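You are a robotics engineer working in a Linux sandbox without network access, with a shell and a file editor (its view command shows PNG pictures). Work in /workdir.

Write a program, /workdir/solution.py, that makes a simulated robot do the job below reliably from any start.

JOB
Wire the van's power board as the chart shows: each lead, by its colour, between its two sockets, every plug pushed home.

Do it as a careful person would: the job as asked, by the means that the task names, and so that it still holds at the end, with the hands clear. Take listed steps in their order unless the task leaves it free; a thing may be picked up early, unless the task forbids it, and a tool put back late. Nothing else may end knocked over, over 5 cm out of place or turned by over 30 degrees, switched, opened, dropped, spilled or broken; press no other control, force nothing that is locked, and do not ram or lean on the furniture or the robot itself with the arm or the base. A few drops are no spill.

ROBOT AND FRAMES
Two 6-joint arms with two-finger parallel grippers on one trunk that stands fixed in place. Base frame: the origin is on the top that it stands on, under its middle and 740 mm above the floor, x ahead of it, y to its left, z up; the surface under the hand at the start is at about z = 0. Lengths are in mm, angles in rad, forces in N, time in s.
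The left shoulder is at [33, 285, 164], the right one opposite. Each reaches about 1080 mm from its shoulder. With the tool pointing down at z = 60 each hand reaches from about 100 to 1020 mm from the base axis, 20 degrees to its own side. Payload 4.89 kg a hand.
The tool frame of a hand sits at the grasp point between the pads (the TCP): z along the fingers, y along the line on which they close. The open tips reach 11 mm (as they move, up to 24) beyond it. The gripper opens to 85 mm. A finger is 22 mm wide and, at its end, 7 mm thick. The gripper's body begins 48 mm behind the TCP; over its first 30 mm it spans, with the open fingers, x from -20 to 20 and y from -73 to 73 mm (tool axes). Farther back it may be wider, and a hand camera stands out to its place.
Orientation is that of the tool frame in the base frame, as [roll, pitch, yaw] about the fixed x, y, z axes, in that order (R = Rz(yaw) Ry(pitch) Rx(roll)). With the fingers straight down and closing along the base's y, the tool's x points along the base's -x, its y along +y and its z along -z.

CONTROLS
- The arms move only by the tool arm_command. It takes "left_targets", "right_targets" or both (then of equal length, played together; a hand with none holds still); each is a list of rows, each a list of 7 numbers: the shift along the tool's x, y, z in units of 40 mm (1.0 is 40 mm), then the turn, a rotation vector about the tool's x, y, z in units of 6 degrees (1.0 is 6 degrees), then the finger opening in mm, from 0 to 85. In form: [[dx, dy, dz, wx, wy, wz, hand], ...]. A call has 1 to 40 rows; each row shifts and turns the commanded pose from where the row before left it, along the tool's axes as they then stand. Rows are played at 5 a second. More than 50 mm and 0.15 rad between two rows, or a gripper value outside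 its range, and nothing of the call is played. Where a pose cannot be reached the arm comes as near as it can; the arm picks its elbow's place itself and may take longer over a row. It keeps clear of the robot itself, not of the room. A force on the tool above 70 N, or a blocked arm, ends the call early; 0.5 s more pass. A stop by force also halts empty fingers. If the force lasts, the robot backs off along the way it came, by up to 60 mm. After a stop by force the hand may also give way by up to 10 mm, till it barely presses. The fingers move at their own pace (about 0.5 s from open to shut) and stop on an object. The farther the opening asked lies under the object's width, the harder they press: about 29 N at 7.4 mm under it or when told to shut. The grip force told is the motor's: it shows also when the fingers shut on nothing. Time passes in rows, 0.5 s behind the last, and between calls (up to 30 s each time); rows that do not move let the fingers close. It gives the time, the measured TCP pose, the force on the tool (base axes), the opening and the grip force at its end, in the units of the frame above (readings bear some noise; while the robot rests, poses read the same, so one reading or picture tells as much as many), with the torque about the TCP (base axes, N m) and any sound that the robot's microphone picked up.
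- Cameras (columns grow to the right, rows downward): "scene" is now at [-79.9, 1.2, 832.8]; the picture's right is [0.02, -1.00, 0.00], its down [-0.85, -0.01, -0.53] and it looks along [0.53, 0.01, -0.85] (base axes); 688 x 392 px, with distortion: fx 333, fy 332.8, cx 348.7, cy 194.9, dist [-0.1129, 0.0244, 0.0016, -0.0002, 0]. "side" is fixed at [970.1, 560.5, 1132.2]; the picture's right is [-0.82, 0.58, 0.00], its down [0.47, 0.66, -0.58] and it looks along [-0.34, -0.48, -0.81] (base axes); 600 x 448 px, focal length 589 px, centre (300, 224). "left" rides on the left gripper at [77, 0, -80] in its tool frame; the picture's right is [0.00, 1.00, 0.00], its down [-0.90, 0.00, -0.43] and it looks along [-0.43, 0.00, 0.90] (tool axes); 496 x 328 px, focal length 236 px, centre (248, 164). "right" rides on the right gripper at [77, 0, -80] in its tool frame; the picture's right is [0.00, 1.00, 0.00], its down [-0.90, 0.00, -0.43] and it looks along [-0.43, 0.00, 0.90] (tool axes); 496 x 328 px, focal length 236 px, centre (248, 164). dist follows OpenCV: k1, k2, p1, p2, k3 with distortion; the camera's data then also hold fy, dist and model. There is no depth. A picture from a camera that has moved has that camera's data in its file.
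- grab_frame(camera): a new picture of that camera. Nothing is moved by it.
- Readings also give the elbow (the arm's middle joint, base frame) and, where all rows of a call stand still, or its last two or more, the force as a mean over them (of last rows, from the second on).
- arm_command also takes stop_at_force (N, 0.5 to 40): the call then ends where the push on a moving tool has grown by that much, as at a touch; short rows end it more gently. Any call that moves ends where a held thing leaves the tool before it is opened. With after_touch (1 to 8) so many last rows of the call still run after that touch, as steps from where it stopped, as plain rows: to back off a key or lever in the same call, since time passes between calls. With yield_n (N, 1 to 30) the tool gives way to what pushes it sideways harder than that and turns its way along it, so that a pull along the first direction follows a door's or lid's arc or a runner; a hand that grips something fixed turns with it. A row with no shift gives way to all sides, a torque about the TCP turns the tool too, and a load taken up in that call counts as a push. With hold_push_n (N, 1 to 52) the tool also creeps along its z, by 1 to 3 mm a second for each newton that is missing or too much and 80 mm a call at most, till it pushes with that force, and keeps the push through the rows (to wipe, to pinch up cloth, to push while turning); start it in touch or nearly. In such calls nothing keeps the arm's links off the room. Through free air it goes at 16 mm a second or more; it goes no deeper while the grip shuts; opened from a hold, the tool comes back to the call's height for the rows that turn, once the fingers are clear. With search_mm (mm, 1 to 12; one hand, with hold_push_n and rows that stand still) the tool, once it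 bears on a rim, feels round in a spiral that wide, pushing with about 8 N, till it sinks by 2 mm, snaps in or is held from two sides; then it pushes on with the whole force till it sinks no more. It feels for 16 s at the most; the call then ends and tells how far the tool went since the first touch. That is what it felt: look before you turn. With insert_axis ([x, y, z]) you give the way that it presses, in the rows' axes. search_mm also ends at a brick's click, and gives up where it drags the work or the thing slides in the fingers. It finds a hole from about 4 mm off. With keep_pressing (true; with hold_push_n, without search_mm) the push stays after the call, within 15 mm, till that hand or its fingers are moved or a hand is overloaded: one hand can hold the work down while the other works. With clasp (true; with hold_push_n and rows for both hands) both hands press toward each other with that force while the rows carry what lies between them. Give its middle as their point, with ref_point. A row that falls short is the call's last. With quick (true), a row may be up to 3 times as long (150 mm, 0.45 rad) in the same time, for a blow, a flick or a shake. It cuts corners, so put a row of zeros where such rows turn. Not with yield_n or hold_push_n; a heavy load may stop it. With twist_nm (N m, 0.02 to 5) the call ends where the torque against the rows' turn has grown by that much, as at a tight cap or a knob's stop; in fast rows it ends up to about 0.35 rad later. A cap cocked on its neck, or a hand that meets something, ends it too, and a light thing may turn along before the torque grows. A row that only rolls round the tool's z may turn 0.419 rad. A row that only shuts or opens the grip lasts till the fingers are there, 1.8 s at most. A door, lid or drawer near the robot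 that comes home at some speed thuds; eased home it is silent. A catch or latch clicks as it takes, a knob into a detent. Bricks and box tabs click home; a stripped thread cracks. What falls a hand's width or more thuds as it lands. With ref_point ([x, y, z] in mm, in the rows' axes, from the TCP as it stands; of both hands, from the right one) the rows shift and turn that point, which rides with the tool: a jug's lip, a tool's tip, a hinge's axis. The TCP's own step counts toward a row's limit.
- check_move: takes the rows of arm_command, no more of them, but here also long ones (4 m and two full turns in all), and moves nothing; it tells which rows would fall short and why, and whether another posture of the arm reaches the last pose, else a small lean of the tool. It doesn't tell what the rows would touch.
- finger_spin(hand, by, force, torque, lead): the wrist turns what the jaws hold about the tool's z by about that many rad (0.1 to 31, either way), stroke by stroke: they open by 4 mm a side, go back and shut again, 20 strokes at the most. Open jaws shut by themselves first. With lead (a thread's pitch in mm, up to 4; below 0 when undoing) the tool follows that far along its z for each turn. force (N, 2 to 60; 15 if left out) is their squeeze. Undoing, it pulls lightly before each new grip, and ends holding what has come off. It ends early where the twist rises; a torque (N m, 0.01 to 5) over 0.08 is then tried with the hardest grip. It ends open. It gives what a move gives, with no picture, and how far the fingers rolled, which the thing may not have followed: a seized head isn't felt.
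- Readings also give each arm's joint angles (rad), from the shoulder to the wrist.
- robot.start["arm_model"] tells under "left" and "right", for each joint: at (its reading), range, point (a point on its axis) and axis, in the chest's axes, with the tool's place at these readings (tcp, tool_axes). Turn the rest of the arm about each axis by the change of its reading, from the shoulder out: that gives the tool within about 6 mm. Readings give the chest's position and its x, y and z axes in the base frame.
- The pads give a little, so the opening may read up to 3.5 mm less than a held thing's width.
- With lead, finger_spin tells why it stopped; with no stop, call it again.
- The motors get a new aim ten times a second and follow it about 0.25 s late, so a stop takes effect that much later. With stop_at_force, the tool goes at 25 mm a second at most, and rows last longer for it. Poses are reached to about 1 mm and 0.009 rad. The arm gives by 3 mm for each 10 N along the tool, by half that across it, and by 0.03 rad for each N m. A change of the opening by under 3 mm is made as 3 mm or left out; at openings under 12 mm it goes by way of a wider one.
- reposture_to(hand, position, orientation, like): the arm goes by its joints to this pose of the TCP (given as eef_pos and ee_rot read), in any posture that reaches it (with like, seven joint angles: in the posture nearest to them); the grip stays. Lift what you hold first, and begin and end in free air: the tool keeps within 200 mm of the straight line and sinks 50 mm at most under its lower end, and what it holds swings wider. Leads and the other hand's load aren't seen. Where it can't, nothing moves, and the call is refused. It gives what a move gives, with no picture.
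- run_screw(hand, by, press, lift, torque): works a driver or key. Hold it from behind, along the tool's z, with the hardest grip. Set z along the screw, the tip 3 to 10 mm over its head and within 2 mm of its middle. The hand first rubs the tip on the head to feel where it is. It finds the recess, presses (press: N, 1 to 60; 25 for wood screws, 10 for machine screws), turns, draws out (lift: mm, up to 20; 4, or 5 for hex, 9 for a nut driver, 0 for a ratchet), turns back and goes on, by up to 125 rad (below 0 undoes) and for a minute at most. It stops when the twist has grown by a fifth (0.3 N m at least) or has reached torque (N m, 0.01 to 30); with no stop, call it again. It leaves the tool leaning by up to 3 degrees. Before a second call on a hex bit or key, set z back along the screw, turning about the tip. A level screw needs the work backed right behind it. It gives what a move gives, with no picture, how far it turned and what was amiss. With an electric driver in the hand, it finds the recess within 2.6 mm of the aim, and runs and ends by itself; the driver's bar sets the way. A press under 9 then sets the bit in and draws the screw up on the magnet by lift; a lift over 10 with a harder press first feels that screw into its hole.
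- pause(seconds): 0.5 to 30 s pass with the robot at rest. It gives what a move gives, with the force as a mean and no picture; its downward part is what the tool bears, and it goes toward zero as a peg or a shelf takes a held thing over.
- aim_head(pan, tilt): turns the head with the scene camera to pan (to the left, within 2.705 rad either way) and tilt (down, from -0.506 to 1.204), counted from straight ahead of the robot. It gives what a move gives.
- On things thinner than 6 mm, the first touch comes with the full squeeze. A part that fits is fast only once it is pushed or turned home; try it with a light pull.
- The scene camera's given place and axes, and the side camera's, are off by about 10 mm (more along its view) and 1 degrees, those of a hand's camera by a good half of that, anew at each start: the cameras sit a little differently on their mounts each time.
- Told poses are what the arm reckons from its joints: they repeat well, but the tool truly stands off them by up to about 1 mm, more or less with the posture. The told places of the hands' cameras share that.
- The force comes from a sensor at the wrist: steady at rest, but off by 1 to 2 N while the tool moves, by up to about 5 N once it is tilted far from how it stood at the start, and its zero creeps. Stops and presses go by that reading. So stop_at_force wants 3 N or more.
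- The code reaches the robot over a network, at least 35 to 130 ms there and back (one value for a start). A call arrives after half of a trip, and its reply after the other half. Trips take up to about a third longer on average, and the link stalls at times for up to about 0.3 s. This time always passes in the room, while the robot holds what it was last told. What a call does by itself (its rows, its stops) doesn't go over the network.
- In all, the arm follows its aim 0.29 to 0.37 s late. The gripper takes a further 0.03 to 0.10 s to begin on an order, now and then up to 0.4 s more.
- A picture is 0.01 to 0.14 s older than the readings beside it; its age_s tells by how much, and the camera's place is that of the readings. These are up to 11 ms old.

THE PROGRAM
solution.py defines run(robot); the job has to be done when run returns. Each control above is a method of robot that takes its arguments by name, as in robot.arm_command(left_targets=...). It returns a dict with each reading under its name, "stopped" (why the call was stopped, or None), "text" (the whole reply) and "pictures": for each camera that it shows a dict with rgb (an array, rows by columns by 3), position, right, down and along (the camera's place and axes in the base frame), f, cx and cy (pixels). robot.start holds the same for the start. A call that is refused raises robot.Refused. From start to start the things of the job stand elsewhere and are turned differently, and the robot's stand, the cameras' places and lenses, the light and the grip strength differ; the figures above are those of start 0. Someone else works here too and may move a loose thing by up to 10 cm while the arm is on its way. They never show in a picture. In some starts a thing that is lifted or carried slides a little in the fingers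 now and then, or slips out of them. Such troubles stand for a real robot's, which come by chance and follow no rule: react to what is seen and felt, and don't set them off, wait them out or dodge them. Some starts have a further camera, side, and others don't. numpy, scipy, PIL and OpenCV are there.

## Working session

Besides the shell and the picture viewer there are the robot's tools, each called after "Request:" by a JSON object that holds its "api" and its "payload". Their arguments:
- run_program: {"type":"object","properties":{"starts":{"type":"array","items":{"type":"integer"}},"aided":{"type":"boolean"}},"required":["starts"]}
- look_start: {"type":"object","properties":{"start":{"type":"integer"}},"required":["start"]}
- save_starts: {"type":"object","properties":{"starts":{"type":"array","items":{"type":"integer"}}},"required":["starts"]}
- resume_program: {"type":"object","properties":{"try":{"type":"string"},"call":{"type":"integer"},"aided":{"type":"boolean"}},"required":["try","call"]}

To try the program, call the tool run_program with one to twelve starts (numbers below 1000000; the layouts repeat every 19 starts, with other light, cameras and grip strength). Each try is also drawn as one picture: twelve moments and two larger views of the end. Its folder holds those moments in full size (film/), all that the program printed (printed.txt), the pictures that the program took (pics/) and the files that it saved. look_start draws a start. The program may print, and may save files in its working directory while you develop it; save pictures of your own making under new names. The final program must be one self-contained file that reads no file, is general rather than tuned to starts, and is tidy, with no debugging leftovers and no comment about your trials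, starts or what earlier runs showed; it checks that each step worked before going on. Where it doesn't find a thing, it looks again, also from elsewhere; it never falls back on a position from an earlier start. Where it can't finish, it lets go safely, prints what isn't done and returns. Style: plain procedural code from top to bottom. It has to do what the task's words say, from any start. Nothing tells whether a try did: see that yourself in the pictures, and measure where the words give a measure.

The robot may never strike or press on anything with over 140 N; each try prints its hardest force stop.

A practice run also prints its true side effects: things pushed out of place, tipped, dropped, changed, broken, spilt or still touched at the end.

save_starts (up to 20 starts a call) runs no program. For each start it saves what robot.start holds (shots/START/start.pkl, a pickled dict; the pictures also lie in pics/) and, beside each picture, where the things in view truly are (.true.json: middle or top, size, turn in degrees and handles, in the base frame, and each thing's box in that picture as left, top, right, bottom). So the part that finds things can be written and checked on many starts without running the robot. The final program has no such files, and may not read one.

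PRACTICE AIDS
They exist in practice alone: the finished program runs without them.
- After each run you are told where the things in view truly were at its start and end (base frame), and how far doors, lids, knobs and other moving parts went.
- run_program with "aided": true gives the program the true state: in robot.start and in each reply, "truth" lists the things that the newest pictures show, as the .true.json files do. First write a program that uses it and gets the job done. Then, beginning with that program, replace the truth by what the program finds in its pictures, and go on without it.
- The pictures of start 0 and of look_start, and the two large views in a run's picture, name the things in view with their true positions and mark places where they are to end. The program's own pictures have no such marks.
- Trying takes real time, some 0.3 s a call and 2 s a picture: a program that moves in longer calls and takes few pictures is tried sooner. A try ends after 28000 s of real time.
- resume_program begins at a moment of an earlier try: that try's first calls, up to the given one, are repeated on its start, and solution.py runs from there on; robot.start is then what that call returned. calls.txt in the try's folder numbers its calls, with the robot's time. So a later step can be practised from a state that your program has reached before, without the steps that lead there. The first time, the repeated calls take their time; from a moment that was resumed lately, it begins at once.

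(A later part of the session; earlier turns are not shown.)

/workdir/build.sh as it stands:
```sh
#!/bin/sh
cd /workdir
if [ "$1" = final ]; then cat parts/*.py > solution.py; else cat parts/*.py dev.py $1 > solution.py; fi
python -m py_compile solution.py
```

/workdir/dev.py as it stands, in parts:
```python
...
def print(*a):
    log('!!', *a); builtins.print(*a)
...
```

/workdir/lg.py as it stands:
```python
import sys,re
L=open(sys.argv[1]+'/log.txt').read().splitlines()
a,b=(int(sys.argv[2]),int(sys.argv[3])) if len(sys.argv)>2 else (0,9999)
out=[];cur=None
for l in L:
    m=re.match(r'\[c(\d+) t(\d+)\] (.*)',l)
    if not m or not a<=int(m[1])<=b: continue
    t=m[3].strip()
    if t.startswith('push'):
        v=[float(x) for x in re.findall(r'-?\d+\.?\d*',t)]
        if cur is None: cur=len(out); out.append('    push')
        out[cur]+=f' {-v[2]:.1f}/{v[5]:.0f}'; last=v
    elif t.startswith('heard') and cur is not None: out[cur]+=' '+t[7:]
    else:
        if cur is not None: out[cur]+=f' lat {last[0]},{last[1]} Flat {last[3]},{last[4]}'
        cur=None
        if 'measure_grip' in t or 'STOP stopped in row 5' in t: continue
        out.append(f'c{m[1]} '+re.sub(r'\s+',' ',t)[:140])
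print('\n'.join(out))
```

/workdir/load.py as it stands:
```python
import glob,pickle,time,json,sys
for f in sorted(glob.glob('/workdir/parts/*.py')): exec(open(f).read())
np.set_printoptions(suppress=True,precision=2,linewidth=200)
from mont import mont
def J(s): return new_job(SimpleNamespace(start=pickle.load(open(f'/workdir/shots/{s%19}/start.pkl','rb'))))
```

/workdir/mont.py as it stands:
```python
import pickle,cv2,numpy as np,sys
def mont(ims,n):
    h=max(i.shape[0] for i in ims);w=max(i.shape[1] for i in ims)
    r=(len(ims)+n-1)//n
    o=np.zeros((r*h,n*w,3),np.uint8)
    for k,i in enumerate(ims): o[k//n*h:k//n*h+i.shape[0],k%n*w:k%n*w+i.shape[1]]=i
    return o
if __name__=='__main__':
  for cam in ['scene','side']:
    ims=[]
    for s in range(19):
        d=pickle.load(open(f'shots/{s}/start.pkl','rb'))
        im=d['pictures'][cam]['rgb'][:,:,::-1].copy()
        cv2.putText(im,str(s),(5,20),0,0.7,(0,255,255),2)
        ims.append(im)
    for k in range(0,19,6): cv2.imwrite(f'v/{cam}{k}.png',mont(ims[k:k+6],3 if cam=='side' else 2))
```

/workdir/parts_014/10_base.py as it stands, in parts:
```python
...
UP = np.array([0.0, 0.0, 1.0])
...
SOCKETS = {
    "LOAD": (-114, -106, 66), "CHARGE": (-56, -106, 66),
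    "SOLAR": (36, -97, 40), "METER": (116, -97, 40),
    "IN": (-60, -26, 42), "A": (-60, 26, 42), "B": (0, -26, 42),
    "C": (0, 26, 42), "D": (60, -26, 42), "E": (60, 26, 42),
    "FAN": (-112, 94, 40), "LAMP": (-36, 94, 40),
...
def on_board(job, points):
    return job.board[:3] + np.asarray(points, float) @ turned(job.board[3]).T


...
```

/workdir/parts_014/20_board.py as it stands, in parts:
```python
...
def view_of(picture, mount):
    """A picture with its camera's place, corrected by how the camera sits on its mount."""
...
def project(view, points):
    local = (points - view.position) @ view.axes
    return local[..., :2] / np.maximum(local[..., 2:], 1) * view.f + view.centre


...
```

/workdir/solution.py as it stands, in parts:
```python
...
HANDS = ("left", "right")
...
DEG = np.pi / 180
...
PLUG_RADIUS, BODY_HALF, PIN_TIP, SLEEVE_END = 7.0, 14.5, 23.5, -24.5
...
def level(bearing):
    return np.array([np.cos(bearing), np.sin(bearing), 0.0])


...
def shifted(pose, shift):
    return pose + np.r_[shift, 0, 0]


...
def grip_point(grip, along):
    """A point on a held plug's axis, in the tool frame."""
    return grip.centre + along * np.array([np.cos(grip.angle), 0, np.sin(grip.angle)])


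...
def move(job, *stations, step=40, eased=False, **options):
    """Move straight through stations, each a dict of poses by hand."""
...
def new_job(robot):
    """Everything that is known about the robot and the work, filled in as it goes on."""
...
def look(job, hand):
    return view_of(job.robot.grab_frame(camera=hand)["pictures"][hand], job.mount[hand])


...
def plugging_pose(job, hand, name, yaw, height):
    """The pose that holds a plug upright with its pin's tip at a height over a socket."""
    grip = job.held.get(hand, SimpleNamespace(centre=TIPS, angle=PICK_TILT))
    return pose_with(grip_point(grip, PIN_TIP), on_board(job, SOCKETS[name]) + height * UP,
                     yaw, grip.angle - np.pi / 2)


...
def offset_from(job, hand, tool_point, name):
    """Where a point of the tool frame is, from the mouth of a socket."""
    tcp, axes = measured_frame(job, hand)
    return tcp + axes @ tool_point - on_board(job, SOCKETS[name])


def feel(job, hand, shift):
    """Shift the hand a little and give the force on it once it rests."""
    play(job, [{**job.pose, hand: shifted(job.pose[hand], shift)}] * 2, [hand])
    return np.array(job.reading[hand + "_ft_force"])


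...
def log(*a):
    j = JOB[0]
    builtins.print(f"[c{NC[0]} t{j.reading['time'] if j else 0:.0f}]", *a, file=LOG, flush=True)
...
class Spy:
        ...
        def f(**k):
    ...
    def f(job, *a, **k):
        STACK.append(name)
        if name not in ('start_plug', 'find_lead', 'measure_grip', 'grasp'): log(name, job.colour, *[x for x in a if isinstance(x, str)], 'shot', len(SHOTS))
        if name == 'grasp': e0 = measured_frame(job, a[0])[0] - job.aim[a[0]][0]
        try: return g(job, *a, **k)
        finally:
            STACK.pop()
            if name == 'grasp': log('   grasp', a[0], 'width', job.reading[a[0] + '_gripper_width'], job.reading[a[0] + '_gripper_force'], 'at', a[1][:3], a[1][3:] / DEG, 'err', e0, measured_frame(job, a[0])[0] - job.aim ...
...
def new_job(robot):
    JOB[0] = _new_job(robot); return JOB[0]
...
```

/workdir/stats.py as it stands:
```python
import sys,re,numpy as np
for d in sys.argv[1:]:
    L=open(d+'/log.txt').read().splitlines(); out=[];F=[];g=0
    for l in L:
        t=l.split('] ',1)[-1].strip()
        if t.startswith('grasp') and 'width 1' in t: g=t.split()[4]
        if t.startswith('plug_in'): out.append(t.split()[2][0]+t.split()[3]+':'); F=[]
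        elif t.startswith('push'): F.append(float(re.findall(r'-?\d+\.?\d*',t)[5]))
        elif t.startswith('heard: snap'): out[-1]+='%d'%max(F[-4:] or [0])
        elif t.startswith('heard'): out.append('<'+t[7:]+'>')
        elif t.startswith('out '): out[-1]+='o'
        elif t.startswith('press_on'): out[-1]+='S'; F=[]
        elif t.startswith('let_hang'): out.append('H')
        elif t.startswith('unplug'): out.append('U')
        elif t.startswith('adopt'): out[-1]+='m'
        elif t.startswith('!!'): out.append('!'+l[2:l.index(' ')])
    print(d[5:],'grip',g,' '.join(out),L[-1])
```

Request:
{"api": "run_program", "payload": {"starts": [7,8,13,16,1,3,4,6,9,17], "aided": true}}

```text
start 7: the program ran to its end; ended at 1164 s after 607 calls; force stops 0; side effects: none; picture: runs/014_start7/film.png
truly, at the start (base frame, mm): red lead middle [509.0, 324.0, 3.0]; red plug middle [557.0, 225.0, 7.0], turned 15.0 degrees; red plug middle [514.0, 216.0, 7.0], turned 11.0 degrees; yellow lead middle [415.0, 353.0, 3.0]; yellow plug middle [452.0, 251.0, 7.0], turned 5.0 degrees; yellow plug middle [408.0, 245.0, 7.0], turned 7.0 degrees; orange lead middle [656.0, -381.0, 3.0]; orange plug middle [673.0, -273.0, 7.0], turned -177.0 degrees; orange plug middle [629.0, -276.0, 7.0], turned 2.0 degrees; white lead middle [583.0, 314.0, 3.0]; white plug middle [650.0, 229.0, 7.0], turned 27.0 degrees; white plug middle [611.0, 208.0, 7.0], turned -152.0 degrees; green lead middle [463.0, -422.0, 4.0]; green plug middle [428.0, -318.0, 7.0], turned 29.0 degrees; green plug middle [389.0, -344.0, 7.0], turned 31.0 degrees; blue lead middle [491.0, -419.0, 5.0]
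truly, at the end (base frame, mm): red lead middle [365.0, -117.0, 71.0]; red plug middle [429.0, -76.0, 57.0], turned -58.0 degrees; red plug middle [375.0, -156.0, 82.0], turned 83.0 degrees; yellow lead middle [441.0, -178.0, 92.0]; yellow plug middle [525.0, -147.0, 55.0], turned -53.0 degrees; yellow plug middle [433.0, -156.0, 82.0], turned 83.0 degrees; orange lead middle [497.0, 3.0, 79.0]; orange plug middle [453.0, 44.0, 55.0], turned 141.0 degrees; orange plug middle [429.0, -24.0, 57.0], turned -112.0 degrees; white lead middle [402.0, -36.0, 68.0]; white plug middle [377.0, 45.0, 56.0], turned -58.0 degrees; white plug middle [489.0, -76.0, 57.0], turned 83.0 degrees; green lead middle [589.0, -23.0, 98.0]; green plug middle [605.0, 44.0, 55.0], turned 145.0 degrees; green plug middle [489.0, -24.0, 57.0], turned -146.0 degrees; blue lead middle [495.0, -15.0, 77.0]
white lead: the plug has slid in the fingers
All leads are wired.

start 8: the program ran to its end; ended at 1067 s after 585 calls; force stops 0; side effects: none; picture: runs/014_start8/film.png
truly, at the start (base frame, mm): red lead middle [573.0, 254.0, 6.0]; red plug middle [564.0, 140.0, 7.0], turned 43.0 degrees; red plug middle [512.0, 167.0, 7.0], turned 159.0 degrees; yellow lead middle [333.0, 271.0, 3.0]; yellow plug middle [369.0, 169.0, 7.0], turned -172.0 degrees; yellow plug middle [326.0, 163.0, 7.0], turned 7.0 degrees; orange lead middle [568.0, -448.0, 3.0]; orange plug middle [615.0, -350.0, 7.0], turned 166.0 degrees; orange plug middle [572.0, -339.0, 7.0], turned -15.0 degrees; white lead middle [584.0, 235.0, 3.0]; white plug middle [652.0, 150.0, 7.0], turned 22.0 degrees; white plug middle [611.0, 130.0, 7.0], turned -153.0 degrees; green lead middle [388.0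, -457.0, 7.0]; green plug middle [385.0, -348.0, 6.0], turned 10.0 degrees; green plug middle [356.0, -356.0, 6.0], turned 8.0 degrees; blue lead middle [450.0, -482.0, 4.0]
truly, at the end (base frame, mm): red lead middle [362.0, -162.0, 74.0]; red plug middle [429.0, -126.0, 58.0], turned -69.0 degrees; red plug middle [375.0, -206.0, 82.0], turned 85.0 degrees; yellow lead middle [438.0, -223.0, 92.0]; yellow plug middle [525.0, -197.0, 55.0], turned -63.0 degrees; yellow plug middle [433.0, -205.0, 82.0], turned 82.0 degrees; orange lead middle [399.0, -11.0, 74.0]; orange plug middle [429.0, -74.0, 57.0], turned -118.0 degrees; orange plug middle [453.0, -7.0, 55.0], turned 96.0 degrees; white lead middle [399.0, -96.0, 74.0]; white plug middle [377.0, -6.0, 55.0], turned -65.0 degrees; white plug middle [489.0, -126.0, 57.0], turned 80.0 degrees; green lead middle [587.0, -77.0, 93.0]; green plug middle [605.0, -6.0, 55.0], turned 146.0 degrees; green plug middle [489.0, -74.0, 58.0], turned -143.0 degrees; blue lead middle [504.0, -55.0, 81.0]
All leads are wired.

start 13: the program ran to its end; ended at 1130 s after 643 calls; force stops 0; side effects: none; picture: runs/014_start13/film.png
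truly, at the start (base frame, mm): red lead middle [528.0, 228.0, 3.0]; red plug middle [561.0, 125.0, 7.0], turned 6.0 degrees; red plug middle [517.0, 120.0, 7.0], turned -173.0 degrees; yellow lead middle [309.0, 205.0, 3.0]; yellow plug middle [357.0, 108.0, 7.0], turned -165.0 degrees; yellow plug middle [314.0, 97.0, 7.0], turned 14.0 degrees; orange lead middle [559.0, -518.0, 3.0]; orange plug middle [606.0, -421.0, 7.0], turned 165.0 degrees; orange plug middle [564.0, -408.0, 7.0], turned 173.0 degrees; white lead middle [625.0, 187.0, 3.0]; white plug middle [663.0, 85.0, 7.0], turned 8.0 degrees; white plug middle [619.0, 79.0, 7.0], turned -170.0 degrees; green lead middle [438.0, -527.0, 4.0]; green plug middle [430.0, -420.0, 7.0], turned -167.0 degrees; green plug middle [389.0, -428.0, 7.0], turned -165.0 degrees; blue lead middle [492.0, -510.0, 4.0]
truly, at the end (base frame, mm): red lead middle [367.0, -226.0, 69.0]; red plug middle [429.0, -176.0, 57.0], turned -63.0 degrees; red plug middle [374.0, -257.0, 82.0], turned 102.0 degrees; yellow lead middle [443.0, -255.0, 94.0]; yellow plug middle [525.0, -247.0, 55.0], turned -39.0 degrees; yellow plug middle [432.0, -256.0, 82.0], turned 81.0 degrees; orange lead middle [405.0, -94.0, 65.0]; orange plug middle [453.0, -56.0, 55.0], turned -132.0 degrees; orange plug middle [429.0, -123.0, 57.0], turned 82.0 degrees; white lead middle [471.0, -99.0, 124.0]; white plug middle [489.0, -176.0, 57.0], turned 46.0 degrees; white plug middle [377.0, -56.0, 55.0], turned -68.0 degrees; green lead middle [527.0, -54.0, 76.0]; green plug middle [489.0, -124.0, 57.0], turned -168.0 degrees; green plug middle [605.0, -56.0, 55.0], turned 96.0 degrees; blue lead middle [591.0, -97.0, 79.0]
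yellow lead: the fingers met something
yellow lead: the hanging plug was not found
orange lead: the fingers missed the plug
orange lead: the fingers missed the plug
orange lead: the fingers missed the plug
orange lead: the fingers missed the plug
orange lead: the fingers missed the plug
All leads are wired.

start 16: the program ran to its end; ended at 1100 s after 555 calls; force stops 0; side effects: none; picture: runs/014_start16/film.png
truly, at the start (base frame, mm): red lead middle [551.0, 282.0, 3.0]; red plug middle [554.0, 173.0, 7.0], turned -11.0 degrees; red plug middle [510.0, 181.0, 7.0], turned 170.0 degrees; yellow lead middle [241.0, 244.0, 3.0]; yellow plug middle [302.0, 153.0, 7.0], turned -158.0 degrees; yellow plug middle [261.0, 137.0, 7.0], turned 21.0 degrees; orange lead middle [524.0, -396.0, 3.0]; orange plug middle [601.0, -319.0, 7.0], turned 150.0 degrees; orange plug middle [563.0, -294.0, 7.0], turned -35.0 degrees; white lead middle [647.0, 330.0, 3.0]; white plug middle [630.0, 223.0, 7.0], turned -21.0 degrees; white plug middle [589.0, 238.0, 7.0], turned 161.0 degrees; green lead middle [359.0, -411.0, 3.0]; green plug middle [406.0, -313.0, 7.0], turned -14.0 degrees; green plug middle [363.0, -302.0, 7.0], turned 168.0 degrees; blue lead middle [501.0, -442.0, 4.0]
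truly, at the end (base frame, mm): red lead middle [453.0, -148.0, 117.0]; red plug middle [375.0, -155.0, 82.0], turned 58.0 degrees; red plug middle [430.0, -77.0, 59.0], turned -57.0 degrees; yellow lead middle [448.0, -164.0, 92.0]; yellow plug middle [525.0, -146.0, 55.0], turned 4.0 degrees; yellow plug middle [433.0, -156.0, 82.0], turned 81.0 degrees; orange lead middle [396.0, 18.0, 66.0]; orange plug middle [429.0, -24.0, 57.0], turned -142.0 degrees; orange plug middle [453.0, 44.0, 55.0], turned 55.0 degrees; white lead middle [405.0, -47.0, 73.0]; white plug middle [377.0, 44.0, 55.0], turned -61.0 degrees; white plug middle [489.0, -76.0, 57.0], turned 82.0 degrees; green lead middle [581.0, 13.0, 66.0]; green plug middle [605.0, 44.0, 55.0], turned 90.0 degrees; green plug middle [490.0, -23.0, 57.0], turned -54.0 degrees; blue lead middle [589.0, 4.0, 87.0]
green lead: the hanging plug has moved
All leads are wired.

start 1: the program ran to its end; ended at 1057 s after 541 calls; force stops 1, the hardest at 100 N; side effects: none; picture: runs/014_start1/film.png
truly, at the start (base frame, mm): red lead middle [571.0, 295.0, 3.0]; red plug middle [561.0, 187.0, 7.0], turned -18.0 degrees; red plug middle [519.0, 199.0, 7.0], turned 164.0 degrees; yellow lead middle [356.0, 267.0, 3.0]; yellow plug middle [391.0, 164.0, 7.0], turned -173.0 degrees; yellow plug middle [347.0, 159.0, 7.0], turned 6.0 degrees; orange lead middle [609.0, -407.0, 3.0]; orange plug middle [654.0, -308.0, 7.0], turned 168.0 degrees; orange plug middle [611.0, -298.0, 7.0], turned -14.0 degrees; white lead middle [676.0, 305.0, 3.0]; white plug middle [649.0, 199.0, 7.0], turned 154.0 degrees; white plug middle [610.0, 219.0, 7.0], turned 154.0 degrees; green lead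 middle [301.0, -393.0, 3.0]; green plug middle [380.0, -319.0, 7.0], turned -36.0 degrees; green plug middle [345.0, -293.0, 7.0], turned 146.0 degrees; blue lead middle [465.0, -422.0, 3.0]
truly, at the end (base frame, mm): red lead middle [451.0, -150.0, 107.0]; red plug middle [375.0, -155.0, 82.0], turned 60.0 degrees; red plug middle [429.0, -76.0, 57.0], turned -67.0 degrees; yellow lead middle [436.0, -172.0, 91.0]; yellow plug middle [524.0, -146.0, 55.0], turned -67.0 degrees; yellow plug middle [433.0, -156.0, 82.0], turned 84.0 degrees; orange lead middle [498.0, -7.0, 98.0]; orange plug middle [453.0, 45.0, 55.0], turned 123.0 degrees; orange plug middle [428.0, -25.0, 59.0], turned -120.0 degrees; white lead middle [401.0, -45.0, 75.0]; white plug middle [377.0, 45.0, 55.0], turned -66.0 degrees; white plug middle [489.0, -76.0, 57.0], turned 83.0 degrees; green lead middle [529.0, 44.0, 74.0]; green plug middle [489.0, -24.0, 57.0], turned 173.0 degrees; green plug middle [605.0, 44.0, 55.0], turned 100.0 degrees; blue lead middle [493.0, -14.0, 75.0]
All leads are wired.

start 3: the program ran to its end; ended at 1113 s after 586 calls; force stops 0; side effects: none; picture: runs/014_start3/film.png
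truly, at the start (base frame, mm): red lead middle [547.0, 391.0, 3.0]; red plug middle [575.0, 286.0, 7.0], turned 3.0 degrees; red plug middle [531.0, 283.0, 7.0], turned -176.0 degrees; yellow lead middle [286.0, 409.0, 3.0]; yellow plug middle [355.0, 325.0, 7.0], turned -152.0 degrees; yellow plug middle [316.0, 304.0, 7.0], turned 27.0 degrees; orange lead middle [636.0, -316.0, 3.0]; orange plug middle [633.0, -208.0, 7.0], turned -166.0 degrees; orange plug middle [590.0, -218.0, 7.0], turned 12.0 degrees; white lead middle [623.0, 411.0, 3.0]; white plug middle [667.0, 311.0, 7.0], turned 11.0 degrees; white plug middle [623.0, 302.0, 7.0], turned -166.0 degrees; green lead middle [382.0, -300.0, 3.0]; green plug middle [435.0, -205.0, 7.0], turned -18.0 degrees; green plug middle [393.0, -192.0, 7.0], turned 164.0 degrees; blue lead middle [504.0, -330.0, 3.0]
truly, at the end (base frame, mm): red lead middle [366.0, -25.0, 69.0]; red plug middle [429.0, 24.0, 57.0], turned -58.0 degrees; red plug middle [374.0, -57.0, 82.0], turned 103.0 degrees; yellow lead middle [453.0, -79.0, 86.0]; yellow plug middle [525.0, -47.0, 55.0], turned 4.0 degrees; yellow plug middle [432.0, -57.0, 82.0], turned 78.0 degrees; orange lead middle [396.0, 139.0, 75.0]; orange plug middle [428.0, 76.0, 60.0], turned -105.0 degrees; orange plug middle [453.0, 144.0, 55.0], turned 97.0 degrees; white lead middle [474.0, 107.0, 117.0]; white plug middle [489.0, 23.0, 57.0], turned 62.0 degrees; white plug middle [377.0, 144.0, 55.0], turned -60.0 degrees; green lead middle [524.0, 150.0, 74.0]; green plug middle [489.0, 76.0, 57.0], turned -120.0 degrees; green plug middle [605.0, 144.0, 55.0], turned 97.0 degrees; blue lead middle [491.0, 84.0, 75.0]
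All leads are wired.

start 4: the program ran to its end; ended at 1149 s after 613 calls; force stops 0; side effects: none; picture: runs/014_start4/film.png
truly, at the start (base frame, mm): red lead middle [521.0, 373.0, 3.0]; red plug middle [563.0, 272.0, 7.0], turned 10.0 degrees; red plug middle [519.0, 264.0, 7.0], turned -169.0 degrees; yellow lead middle [310.0, 397.0, 3.0]; yellow plug middle [373.0, 308.0, 7.0], turned -156.0 degrees; yellow plug middle [333.0, 290.0, 7.0], turned 23.0 degrees; orange lead middle [682.0, -292.0, 2.0]; orange plug middle [641.0, -191.0, 7.0], turned 35.0 degrees; orange plug middle [605.0, -216.0, 7.0], turned 35.0 degrees; white lead middle [600.0, 424.0, 3.0]; white plug middle [647.0, 326.0, 7.0], turned 13.0 degrees; white plug middle [604.0, 316.0, 7.0], turned -165.0 degrees; green lead middle [385.0, -304.0, 3.0]; green plug middle [384.0, -196.0, 7.0], turned 11.0 degrees; green plug middle [341.0, -204.0, 7.0], turned -167.0 degrees; blue lead middle [524.0, -290.0, 3.0]
truly, at the end (base frame, mm): red lead middle [450.0, -44.0, 98.0]; red plug middle [375.0, -55.0, 82.0], turned 71.0 degrees; red plug middle [429.0, 25.0, 57.0], turned -53.0 degrees; yellow lead middle [489.0, -102.0, 87.0]; yellow plug middle [433.0, -56.0, 82.0], turned 49.0 degrees; yellow plug middle [525.0, -47.0, 55.0], turned -125.0 degrees; orange lead middle [502.0, 114.0, 93.0]; orange plug middle [452.0, 145.0, 56.0], turned 141.0 degrees; orange plug middle [430.0, 76.0, 57.0], turned -80.0 degrees; white lead middle [475.0, 111.0, 114.0]; white plug middle [489.0, 24.0, 57.0], turned 60.0 degrees; white plug middle [377.0, 145.0, 56.0], turned -58.0 degrees; green lead middle [529.0, 149.0, 74.0]; green plug middle [489.0,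 76.0, 57.0], turned -138.0 degrees; green plug middle [605.0, 144.0, 55.0], turned 98.0 degrees; blue lead middle [594.0, 105.0, 80.0]
green lead: the hanging plug has moved
yellow lead: the hanging plug was not found
All leads are wired.

start 6: the program ran to its end; ended at 1057 s after 536 calls; force stops 0; side effects: none; picture: runs/014_start6/film.png
truly, at the start (base frame, mm): red lead middle [495.0, 391.0, 4.0]; red plug middle [561.0, 302.0, 7.0], turned -155.0 degrees; red plug middle [523.0, 289.0, 7.0], turned -153.0 degrees; yellow lead middle [414.0, 410.0, 5.0]; yellow plug middle [384.0, 306.0, 7.0], turned 153.0 degrees; yellow plug middle [345.0, 326.0, 7.0], turned -29.0 degrees; orange lead middle [622.0, -281.0, 3.0]; orange plug middle [642.0, -174.0, 7.0], turned -179.0 degrees; orange plug middle [598.0, -175.0, 7.0], turned 0.0 degrees; white lead middle [648.0, 398.0, 3.0]; white plug middle [669.0, 291.0, 7.0], turned -2.0 degrees; white plug middle [625.0, 292.0, 7.0], turned -179.0 degrees; green lead middle [353.0, -281.0, 3.0]; green plug middle [416.0, -192.0, 7.0], turned -24.0 degrees; green plug middle [376.0, -174.0, 7.0], turned 158.0 degrees; blue lead middle [483.0, -296.0, 3.0]
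truly, at the end (base frame, mm): red lead middle [369.0, -27.0, 73.0]; red plug middle [429.0, 24.0, 57.0], turned -40.0 degrees; red plug middle [375.0, -55.0, 82.0], turned 100.0 degrees; yellow lead middle [498.0, -98.0, 86.0]; yellow plug middle [433.0, -56.0, 82.0], turned 40.0 degrees; yellow plug middle [525.0, -46.0, 55.0], turned -74.0 degrees; orange lead middle [393.0, 136.0, 75.0]; orange plug middle [428.0, 76.0, 60.0], turned -119.0 degrees; orange plug middle [453.0, 144.0, 55.0], turned 97.0 degrees; white lead middle [471.0, 103.0, 123.0]; white plug middle [489.0, 24.0, 57.0], turned 49.0 degrees; white plug middle [377.0, 143.0, 55.0], turned -67.0 degrees; green lead middle [528.0, 150.0, 74.0]; green plug middle [489.0, 76.0, 57.0], turned -142.0 degrees; green plug middle [605.0, 145.0, 55.0], turned 99.0 degrees; blue lead middle [491.0, 86.0, 76.0]
orange lead: the fingers met something
All leads are wired.

start 9: the program ran to its end; ended at 1000 s after 531 calls; force stops 0; side effects: none; picture: runs/014_start9/film.png
truly, at the start (base frame, mm): red lead middle [506.0, 398.0, 3.0]; red plug middle [561.0, 304.0, 7.0], turned 18.0 degrees; red plug middle [520.0, 289.0, 7.0], turned -161.0 degrees; yellow lead middle [264.0, 372.0, 3.0]; yellow plug middle [313.0, 274.0, 7.0], turned -165.0 degrees; yellow plug middle [270.0, 263.0, 7.0], turned 14.0 degrees; orange lead middle [607.0, -285.0, 3.0]; orange plug middle [640.0, -182.0, 7.0], turned 174.0 degrees; orange plug middle [597.0, -177.0, 7.0], turned -7.0 degrees; white lead middle [614.0, 395.0, 3.0]; white plug middle [653.0, 294.0, 7.0], turned 9.0 degrees; white plug middle [609.0, 287.0, 7.0], turned -169.0 degrees; green lead middle [415.0, -274.0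, 3.0]; green plug middle [421.0, -165.0, 7.0], turned 8.0 degrees; green plug middle [378.0, -171.0, 7.0], turned -170.0 degrees; blue lead middle [503.0, -320.0, 3.0]
truly, at the end (base frame, mm): red lead middle [366.0, -18.0, 70.0]; red plug middle [429.0, 24.0, 57.0], turned -56.0 degrees; red plug middle [375.0, -56.0, 82.0], turned 82.0 degrees; yellow lead middle [455.0, -77.0, 87.0]; yellow plug middle [524.0, -45.0, 57.0], turned 11.0 degrees; yellow plug middle [433.0, -56.0, 82.0], turned 78.0 degrees; orange lead middle [501.0, 104.0, 96.0]; orange plug middle [453.0, 144.0, 55.0], turned 139.0 degrees; orange plug middle [428.0, 76.0, 60.0], turned -118.0 degrees; white lead middle [475.0, 109.0, 114.0]; white plug middle [489.0, 24.0, 57.0], turned 60.0 degrees; white plug middle [377.0, 144.0, 55.0], turned -58.0 degrees; green lead middle [527.0, 150.0, 74.0]; green plug middle [489.0, 76.0, 57.0], turned -120.0 degrees; green plug middle [605.0, 143.0, 55.0], turned 97.0 degrees; blue lead middle [492.0, 82.0, 75.0]
All leads are wired.

start 17: the program ran to its end; ended at 1020 s after 544 calls; force stops 0; side effects: none; picture: runs/014_start17/film.png
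truly, at the start (base frame, mm): red lead middle [537.0, 254.0, 3.0]; red plug middle [570.0, 151.0, 7.0], turned 5.0 degrees; red plug middle [527.0, 146.0, 7.0], turned -173.0 degrees; yellow lead middle [381.0, 264.0, 3.0]; yellow plug middle [375.0, 156.0, 7.0], turned 165.0 degrees; yellow plug middle [332.0, 167.0, 7.0], turned -16.0 degrees; orange lead middle [602.0, -423.0, 3.0]; orange plug middle [652.0, -326.0, 7.0], turned 165.0 degrees; orange plug middle [609.0, -314.0, 7.0], turned -16.0 degrees; white lead middle [677.0, 236.0, 3.0]; white plug middle [665.0, 128.0, 7.0], turned 162.0 degrees; white plug middle [623.0, 142.0, 7.0], turned 162.0 degrees; green lead middle [314.0, -437.0, 3.0]; green plug middle [373.0, -347.0, 7.0], turned -22.0 degrees; green plug middle [332.0, -330.0, 7.0], turned 160.0 degrees; blue lead middle [479.0, -440.0, 3.0]
truly, at the end (base frame, mm): red lead middle [449.0, -196.0, 101.0]; red plug middle [374.0, -206.0, 82.0], turned 74.0 degrees; red plug middle [429.0, -126.0, 57.0], turned -59.0 degrees; yellow lead middle [497.0, -248.0, 86.0]; yellow plug middle [433.0, -206.0, 82.0], turned 43.0 degrees; yellow plug middle [525.0, -197.0, 55.0], turned -60.0 degrees; orange lead middle [469.0, -10.0, 76.0]; orange plug middle [453.0, -6.0, 55.0], turned 43.0 degrees; orange plug middle [429.0, -74.0, 57.0], turned -8.0 degrees; white lead middle [402.0, -100.0, 75.0]; white plug middle [377.0, -6.0, 55.0], turned -51.0 degrees; white plug middle [489.0, -126.0, 57.0], turned 82.0 degrees; green lead middle [524.0, -5.0, 68.0]; green plug middle [489.0, -74.0, 57.0], turned -131.0 degrees; green plug middle [605.0, -6.0, 55.0], turned 48.0 degrees; blue lead middle [549.0, -29.0, 78.0]
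yellow lead: the fingers met something
All leads are wired.
```

```bash
cd /workdir; cp -r parts parts_014; python stats.py runs/014*; grep -n "STOP" runs/014_start1/log.txt | cut -c1-220
cat > zs.py <<'E'
# when did plugged plugs leave their seats (truth)
exec(open('load.py').read())
for d in sorted(glob.glob(sys.argv[1])):
    S=pickle.load(open(d+'/shots.pkl','rb'));last={};o=[]
    for i,s in enumerate(S):
        job=SimpleNamespace(**s['job'])
        for n,c in job.plugged.items():
            for t in s['truth'] or []:
                if t['name']==c+' plug' and np.linalg.norm((t['centre']-on_board(job,SOCKETS[n]))[:2])<8:
                    dz=t['centre'][2]-SOCKETS[n][2]-15-(SOCKETS[n][2]>60);st=dz>=2 or t.get('tilt',0)>5
                    if st!=last.get(n,(False,0))[0]: o.append(f"{n} dz{dz:.0f} t{t.get('tilt')} c{last.get(n,(0,0))[1]}-{s['call']}")
                    last[n]=(st,s['call'])
    print(d[5:],' | '.join(o))
E
python zs.py 'runs/01[24]*'
```

```text
014_start1 grip 30.7 lE:S19 rMETER:13 H rC:8 lPHONE:12 rD:9 lPUMP:19 lSOLAR:9 rCHARGE:19 rA:S37 lLAMP:12 rB:10 lFAN:11 lIN:11 rLOAD:9 !541 [c541 t1057] END real 1784
014_start13 grip 32.9 lE:S19 rMETER:9 H rC:13 lPHONE:9 H rD:10 lPUMP:15 !274 H !304 lSOLAR:21 rCHARGE:16 H !394 !405 !416 !427 !438 H rA:14 lLAMP:12 rB:9 lFAN:19 lIN:18 rLOAD:15 !643 [c643 t1130] END real 1885
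014_start16 grip 39.2 lE:12 rMETER:11 H !125 rC:12 lPHONE:10 H rD:20 lPUMP:10 H lSOLAR:14 rCHARGE:17 H rA:9 lLAMP:19 rB:22 lFAN:13 lIN:23 rLOAD:11 !555 [c555 t1100] END real 1822
014_start17 grip 35.9 lE:20 rMETER:17 H rC:10 lPHONE:15 H rD:15 lPUMP:14 !262 lSOLAR:19 rCHARGE:10 H rA:15 lLAMP:16 rB:11 lFAN:8 lIN:22 rLOAD:8 !544 [c544 t1020] END real 1731
014_start3 grip 26.3 lE:S21 rMETER:17 rC:S19 lPHONE:13 rD:11 lPUMP:9 H lSOLAR:S17 rCHARGE:S20 rA:S18 lLAMP:15 rB:S16 lFAN:12 lIN:12 rLOAD:15 !586 [c586 t1113] END real 1875
014_start4 grip 30.9 lE:14 rMETER:17 H !124 rC:S17 lPHONE:17 H rD:14 lPUMP:S20 H !310 lSOLAR:S22 rCHARGE:9 H rA:9 lLAMP:S19 rB:11 lFAN:S17 lIN:13 rLOAD:9 !613 [c613 t1149] END real 1910
014_start6 grip 42.2 lE:17 rMETER:23 H rC:20 lPHONE:18 rD:10 lPUMP:14 lSOLAR:20 rCHARGE:13 !317 rA:26 lLAMP:12 rB:15 lFAN:16 H lIN:13 rLOAD:11 !536 [c536 t1057] END real 1725
014_start7 grip 32.9 lE:18 rMETER:S25 rC:14 lPHONE:o14 rD:19 lPUMP:S24 lSOLAR:S22 rCHARGE:13 rA:11 lLAMP:9 rB:16 lFAN: !458 U <pop> H rB:17 lFAN:18 lIN:10 rLOAD:10 !607 [c607 t1164] END real 1933
014_start8 grip 24.5 lE:15 rMETER:S20 rC:S18 lPHONE:12 H rD:S13 lPUMP:S16 lSOLAR:10 rCHARGE:11 rA:9 lLAMP:S18 rB:S18 lFAN:12 lIN:S12 rLOAD:11 !585 [c585 t1067] END real 1839
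014_start9 grip 39.3 lE:16 rMETER:9 rC:12 lPHONE:14 rD:11 lPUMP:11 H lSOLAR:22 rCHARGE:19 rA:S23 lLAMP:13 rB:21 lFAN:16 lIN:17 rLOAD:11 !531 [c531 t1000] END real 1659
205:[c377 t726]    STOP stopped in row 2 (right hand): the force on the tool passed its limit at 100 N ( ['f', 'press_on_shoulder']
266:[c478 t926]    STOP stopped in row 3 (left hand): the force on the tool changed by as much as was as ['f', 'grasp']
012_start0 
012_start13 
012_start16 
012_start2 
012_start5 
012_start7 
012_start8 
014_start1 A dz2 t4 c0-385
014_start13 
014_start16 IN dz2 t4 c0-526
014_start17 
014_start3 A dz2 t4 c0-415
014_start4 
014_start6 A dz2 t4 c0-368
014_start7 
014_start8 
014_start9 SOLAR dz2 t5 c0-287 | A dz3 t4 c0-372
```

```bash
cd /workdir && for a in "1 355 385" "16 500 526" "3 385 415" "6 340 368" "9 262 287" "9 340 372"; do set -- $a; echo "== $1"; python lg.py runs/014_start$1 $2 $3 | grep -v "hangs\|grasp\|true-bel" | cut -c1-200 | sed '$d'; done
cat > t1.py <<'E'
exec(open('load.py').read())
ims=[]
for r,n in ((1,'A'),(16,'IN'),(3,'A'),(6,'A'),(9,'SOLAR'),(9,'A')):
    S=pickle.load(open(f'runs/014_start{r}/shots.pkl','rb'))
    k=next(i for i,s in enumerate(S) if n in s['job']['plugged']); got=[]
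    for i in list(range(k-1,k-12,-1))+[None]+list(range(k,len(S))):
        if i is None: got=got[:1] or [np.zeros((260,260,3),np.uint8)];continue
        s=S[i];job=SimpleNamespace(**s['job']);v=view_of(s['pic'],job.mount[s['cam']]);P=on_board(job,SOCKETS[n])+10*UP;c=project(v,P)
        if 20<c[0]<476 and 15<c[1]<190 and np.linalg.norm(P-v.position)<380:
            im=cv2.resize(cv2.getRectSubPix(v.rgb[:,:,::-1].copy(),(110,110),(float(c[0]),float(c[1]))),(260,260),interpolation=cv2.INTER_CUBIC);cv2.putText(im,f'{r} {n} {i}',(3,12),0,.45,(0,255,0),1);got.append(im)
    ims.append(np.vstack([got[0],got[1],got[-1]]))
cv2.imwrite('v/a.png',np.hstack(ims))
E
python t1.py
```

```text
== 1
    push 3.9/17 4.3/18 5.8/20 lat 0.0,0.0 Flat -1.7,0.8
c358 in [ 0. -1.2 -6.8] F [0.7 2.8 4.6] w 14.0
c359 press_on_shoulder orange right A shot 58
    push 1.8/-0 3.7/1 5.6/2 6.3/7 6.4/11 6.6/18 8.0/20 8.1/25 8.3/30 8.9/38 snap lat -0.3,0.4 Flat -5.7,-2.3
c377 STOP stopped in row 2 (right hand): the force on the tool passed its limit at 100 N ( ['f', 'press_on_shoulder']
    push 7.7/3 7.7/3 7.7/3 lat -0.1,-0.3 Flat -1.0,-0.6
== 16
c501 seen-believed [1.7 0. 0.6] pin [2. 0. 0.4] angle 61>60 [46.4 56.6]
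    push -0.0/-1 -0.0/0 -0.0/4 0.9/5 1.5/8 2.7/10 2.9/11 3.4/15 3.8/17 4.4/20 4.7/22 6.2/21 6.2/24 snap 8.4/23 8.7/25 lat 0.0,0.0 Flat -0.5,-1.5
c521 in [ 0.6 -1.2 -9.2] F [ 1.5 -5.2 8.1] w 13.9
== 3
    push -0.0/-0 -0.0/1 -0.0/2 0.8/4 1.7/6 2.4/7 3.3/9 4.4/10 5.4/11 5.4/13 5.5/17 lat 0.0,0.0 Flat -2.6,-1.5
c396 in [-2. -1.1 -7.7] F [6. 4.5 5.2] w 13.4
c397 press_on_shoulder orange right A shot 58
    push 3.9/1 5.6/1 7.8/4 8.1/8 8.0/12 8.1/18 snap 8.4/24 8.4/22 8.4/22 lat 0.1,0.7 Flat -0.6,-0.8
== 6
c342 seen-believed [-1.2 -0. -0.1] pin [-0.2 0. -0.6] angle 60>57 [43.4 58.1]
    push -0.0/-0 -0.0/1 -0.0/2 -0.0/3 0.9/5 1.4/6 2.4/8 3.3/10 4.5/12 4.7/14 4.8/16 4.9/20 4.9/23 5.1/26 snap 6.3/26 6.8/30 lat 0.0,0.0 Flat -3.1,-1.2
c363 in [-1.6 -0.7 -7.3] F [ 0.8 -0.6 9.6] w 14.0
== 9
c262 seen-believed [ 0.9 0. -0.9] pin [ 1. 0. -1.] angle 59>59 [ 3.7 54.8]
    push -0.0/0 -0.0/-0 -0.0/1 -0.0/4 0.7/4 1.5/7 2.2/9 3.2/12 4.3/11 4.7/14 4.7/17 4.7/21 4.8/22 snap 6.6/22 6.8/24 lat 0.0,0.0 Flat 0.2,2.1
c282 in [ 0.4 0. -9.1] F [ 0. -0.6 6.8] w 12.8
== 9
    push 1.8/6 2.9/9 3.3/11 3.8/13 4.3/15 5.0/17 6.5/17 6.5/20 6.6/22 6.7/26 6.9/27 lat 0.0,0.0 Flat -0.5,-0.4
c351 in [-0.8 -0.9 -7.2] F [5.5 2.1 7.5] w 13.9
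c352 press_on_shoulder orange right A shot 58
    push 3.3/1 4.8/3 6.5/4 6.7/8 6.8/15 6.9/19 7.7/23 snap 8.8/26 8.8/26 8.7/26 lat -0.4,-0.3 Flat -2.3,-2.2
```

View /workdir/v/a.png

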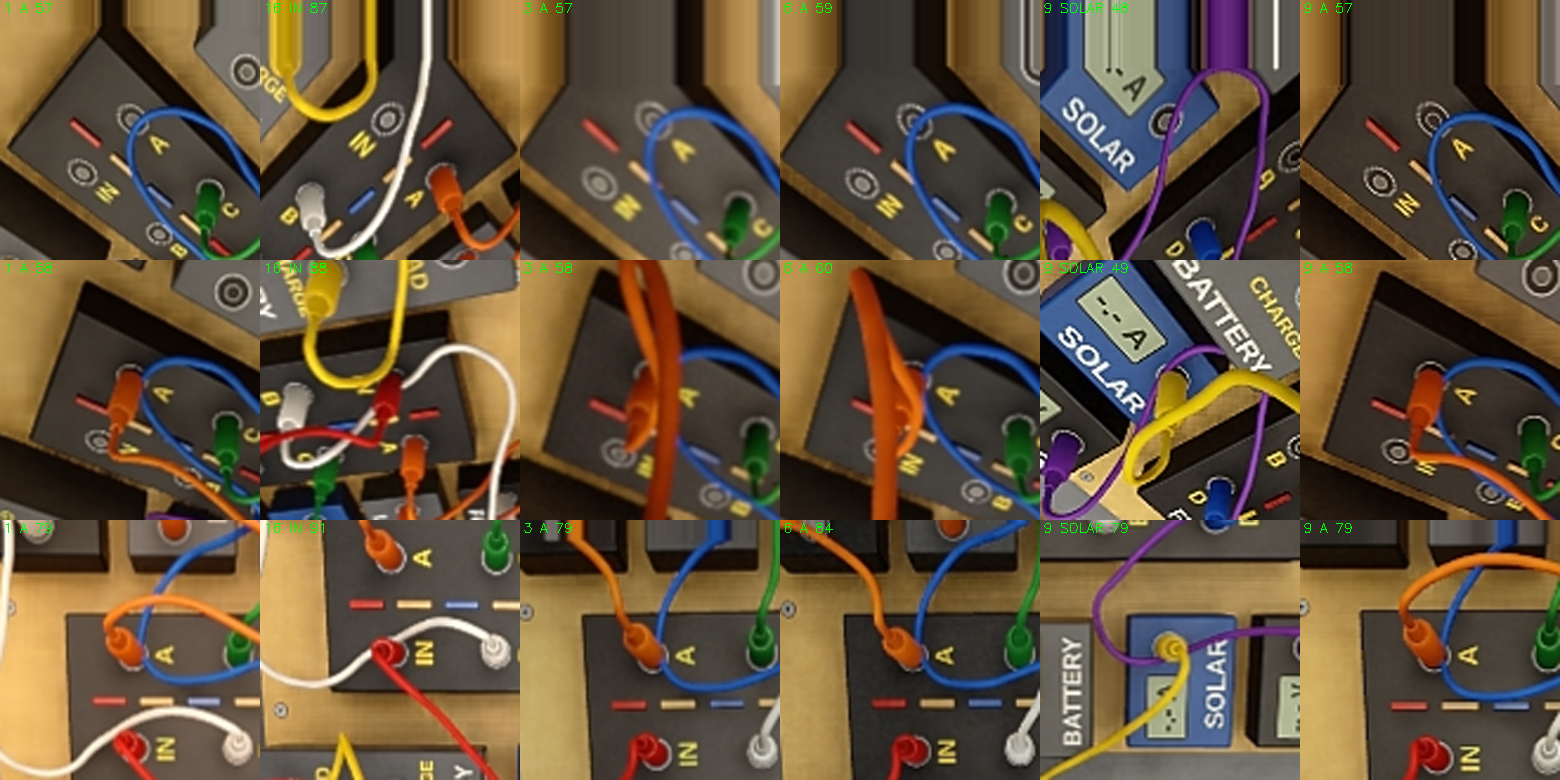

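```bash
cd /workdir; cat > mkres.py <<'E'
# usage: mkres.py RUN CALL [RUN CALL ...] expfile  -> solution.py that restores the job and calls exp(job)
import sys,pickle,base64,os
A=sys.argv[1:-1];ST=[(int(n),pickle.load(open(f'runs/{r}/states.pkl','rb'))[int(n)]) for r,n in zip(A[::2],A[1::2])]
open('/tmp/res.py','w').write(f'''
import base64
def _run(robot):
    job=new_job(robot); ST=pickle.loads(base64.b64decode({base64.b64encode(pickle.dumps(ST))!r}))
    n,st=min(ST,key=lambda s:sum(np.linalg.norm(s[1]['pose'][h][:3]-job.pose[h][:3]) for h in HANDS))
    vars(job).update(st); NC[0]=n
    exp(job)
'''+open(sys.argv[-1]).read())
os.system('./build.sh /tmp/res.py')
E
cat > e1.py <<'E'
def exp(job):
    free=[n for n in job.wiring[job.colour] if n not in job.plugged]
    h,name=min(itertools.product(job.held,free),key=lambda p:np.linalg.norm((job.pose[p[0]][:3]-on_board(job,SOCKETS[p[1]]))[:2]))
    yaw=job.pose[h][3]; pin=lambda:offset_from(job,h,grip_point(job.held[h],PIN_TIP),name)
    hover=plugging_pose(job,h,name,yaw,3)
    move(job,{h:shifted(hover,14*UP)},step=25,eased=True); look(job,h)
    hover=shifted(hover,17*UP-pin())
    move(job,{h:hover},step=3,stop_at_force=6); log(h,name,pin()); look(job,h)
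    zero=feel(job,h,5*level(yaw)); f=0*UP
    while f[2]<2.5: f=feel(job,h,-1*UP)-zero; log('t',pin(),f)
    z0=pin()[2]
    for _ in range(2): f=feel(job,h,(z0+0.7-pin()[2])*UP)-zero; log('u',pin(),f)
    low=np.r_[hover[:2],job.pose[h][2:]]
    for R in (11,17):
        for q in range(4):
            st=move(job,*({h:shifted(low,R*level(yaw+a*DEG))} for a in range(q*90,q*90+91,30)),step=4,stop_at_force=4)
            log(R,q,pin(),job.reading[h+'_ft_force']-zero)
        move(job,{h:low},{h:hover},step=4,stop_at_force=4); look(job,h)
E
grep -n "seen-bel" runs/014_start3/log.txt | sed -n 9p | cut -c1-30; python mkres.py 014_start9 262 014_start3 381 014_start16 501 e1.py
```

```text
205:[c380 t724]    seen-believ
```

```bash
cd /workdir && python mkres.py 014_start9 262 014_start3 380 014_start16 501 e1.py
```

```text
(no output)
```

Request:
{"api": "resume_program", "payload": {"try": "014_start9", "call": 262}}

```text
start 9: the program ran to its end; ended at 528 s after 24 calls; force stops 0; side effects: pw yellow lead a is still touched; pw yellow lead b is still touched; picture: runs/015_start9/film.png
truly, at the start (base frame, mm): red lead middle [506.0, 398.0, 3.0]; red plug middle [561.0, 304.0, 7.0], turned 18.0 degrees; red plug middle [520.0, 289.0, 7.0], turned -161.0 degrees; yellow lead middle [264.0, 372.0, 3.0]; yellow plug middle [313.0, 274.0, 7.0], turned -165.0 degrees; yellow plug middle [270.0, 263.0, 7.0], turned 14.0 degrees; orange lead middle [607.0, -285.0, 3.0]; orange plug middle [640.0, -182.0, 7.0], turned 174.0 degrees; orange plug middle [597.0, -177.0, 7.0], turned -7.0 degrees; white lead middle [614.0, 395.0, 3.0]; white plug middle [653.0, 294.0, 7.0], turned 9.0 degrees; white plug middle [609.0, 287.0, 7.0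], turned -169.0 degrees; green lead middle [415.0, -274.0, 3.0]; green plug middle [421.0, -165.0, 7.0], turned 8.0 degrees; green plug middle [378.0, -171.0, 7.0], turned -170.0 degrees; blue lead middle [503.0, -320.0, 3.0]
truly, at the end (base frame, mm): red lead middle [506.0, 398.0, 3.0]; red plug middle [561.0, 304.0, 7.0], turned 18.0 degrees; red plug middle [520.0, 289.0, 7.0], turned -161.0 degrees; yellow lead middle [539.0, -98.0, 228.0]; yellow plug middle [515.0, -35.0, 64.0], turned 8.0 degrees; yellow plug middle [566.0, -145.0, 312.0], turned 56.0 degrees; orange lead middle [607.0, -285.0, 3.0]; orange plug middle [640.0, -182.0, 7.0], turned 174.0 degrees; orange plug middle [597.0, -177.0, 7.0], turned -7.0 degrees; white lead middle [614.0, 395.0, 3.0]; white plug middle [653.0, 294.0, 7.0], turned 9.0 degrees; white plug middle [609.0, 287.0, 7.0], turned -169.0 degrees; green lead middle [527.0, 150.0, 74.0]; green plug middle [489.0, 76.0, 57.0], turned -120.0 degrees; green plug middle [606.0, 143.0, 55.0], turned 97.0 degrees; blue lead middle [492.0, 83.0, 76.0]
```

Request:
{"api": "resume_program", "payload": {"try": "014_start3", "call": 380}}

```text
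start 3: the program ran to its end; ended at 762 s after 23 calls; force stops 0; side effects: pw orange lead a is still touched; pw orange lead b is still touched; picture: runs/016_start3/film.png
truly, at the start (base frame, mm): red lead middle [547.0, 391.0, 3.0]; red plug middle [575.0, 286.0, 7.0], turned 3.0 degrees; red plug middle [531.0, 283.0, 7.0], turned -176.0 degrees; yellow lead middle [286.0, 409.0, 3.0]; yellow plug middle [355.0, 325.0, 7.0], turned -152.0 degrees; yellow plug middle [316.0, 304.0, 7.0], turned 27.0 degrees; orange lead middle [636.0, -316.0, 3.0]; orange plug middle [633.0, -208.0, 7.0], turned -166.0 degrees; orange plug middle [590.0, -218.0, 7.0], turned 12.0 degrees; white lead middle [623.0, 411.0, 3.0]; white plug middle [667.0, 311.0, 7.0], turned 11.0 degrees; white plug middle [623.0, 302.0, 7.0], turned -166.0 degrees; green lead middle [382.0, -300.0, 3.0]; green plug middle [435.0, -205.0, 7.0], turned -18.0 degrees; green plug middle [393.0, -192.0, 7.0], turned 164.0 degrees; blue lead middle [504.0, -330.0, 3.0]
truly, at the end (base frame, mm): red lead middle [547.0, 391.0, 3.0]; red plug middle [575.0, 286.0, 7.0], turned 3.0 degrees; red plug middle [531.0, 283.0, 7.0], turned -176.0 degrees; yellow lead middle [453.0, -79.0, 86.0]; yellow plug middle [525.0, -47.0, 55.0], turned 4.0 degrees; yellow plug middle [432.0, -57.0, 82.0], turned 78.0 degrees; orange lead middle [442.0, 139.0, 230.0]; orange plug middle [430.0, 76.0, 69.0], turned -108.0 degrees; orange plug middle [471.0, 170.0, 311.0], turned 118.0 degrees; white lead middle [623.0, 411.0, 3.0]; white plug middle [667.0, 311.0, 7.0], turned 11.0 degrees; white plug middle [623.0, 302.0, 7.0], turned -166.0 degrees; green lead middle [525.0, 150.0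, 74.0]; green plug middle [489.0, 76.0, 57.0], turned -120.0 degrees; green plug middle [605.0, 144.0, 55.0], turned 97.0 degrees; blue lead middle [491.0, 87.0, 76.0]
```

Request:
{"api": "resume_program", "payload": {"try": "014_start16", "call": 501}}

```text
start 16: the program ran to its end; ended at 1042 s after 23 calls; force stops 0; side effects: pw red lead a is still touched; pw red lead b is still touched; pw white lead is still touched; picture: runs/017_start16/film.png
truly, at the start (base frame, mm): red lead middle [551.0, 282.0, 3.0]; red plug middle [554.0, 173.0, 7.0], turned -11.0 degrees; red plug middle [510.0, 181.0, 7.0], turned 170.0 degrees; yellow lead middle [241.0, 244.0, 3.0]; yellow plug middle [302.0, 153.0, 7.0], turned -158.0 degrees; yellow plug middle [261.0, 137.0, 7.0], turned 21.0 degrees; orange lead middle [524.0, -396.0, 3.0]; orange plug middle [601.0, -319.0, 7.0], turned 150.0 degrees; orange plug middle [563.0, -294.0, 7.0], turned -35.0 degrees; white lead middle [647.0, 330.0, 3.0]; white plug middle [630.0, 223.0, 7.0], turned -21.0 degrees; white plug middle [589.0, 238.0, 7.0], turned 161.0 degrees; green lead middle [359.0, -411.0, 3.0]; green plug middle [406.0, -313.0, 7.0], turned -14.0 degrees; green plug middle [363.0, -302.0, 7.0], turned 168.0 degrees; blue lead middle [501.0, -442.0, 4.0]
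truly, at the end (base frame, mm): red lead middle [484.0, -125.0, 228.0]; red plug middle [468.0, -170.0, 312.0], turned 21.0 degrees; red plug middle [429.0, -78.0, 71.0], turned -59.0 degrees; yellow lead middle [447.0, -163.0, 92.0]; yellow plug middle [525.0, -146.0, 55.0], turned 4.0 degrees; yellow plug middle [433.0, -156.0, 82.0], turned 81.0 degrees; orange lead middle [395.0, 18.0, 66.0]; orange plug middle [429.0, -24.0, 57.0], turned -142.0 degrees; orange plug middle [453.0, 44.0, 55.0], turned 55.0 degrees; white lead middle [409.0, -51.0, 77.0]; white plug middle [377.0, 44.0, 55.0], turned -61.0 degrees; white plug middle [489.0, -76.0, 57.0], turned 82.0 degrees; green lead middle [581.0, 13.0, 66.0]; green plug middle [605.0, 44.0, 55.0], turned 90.0 degrees; green plug middle [490.0, -23.0, 57.0], turned -54.0 degrees; blue lead middle [589.0, 4.0, 87.0]
```

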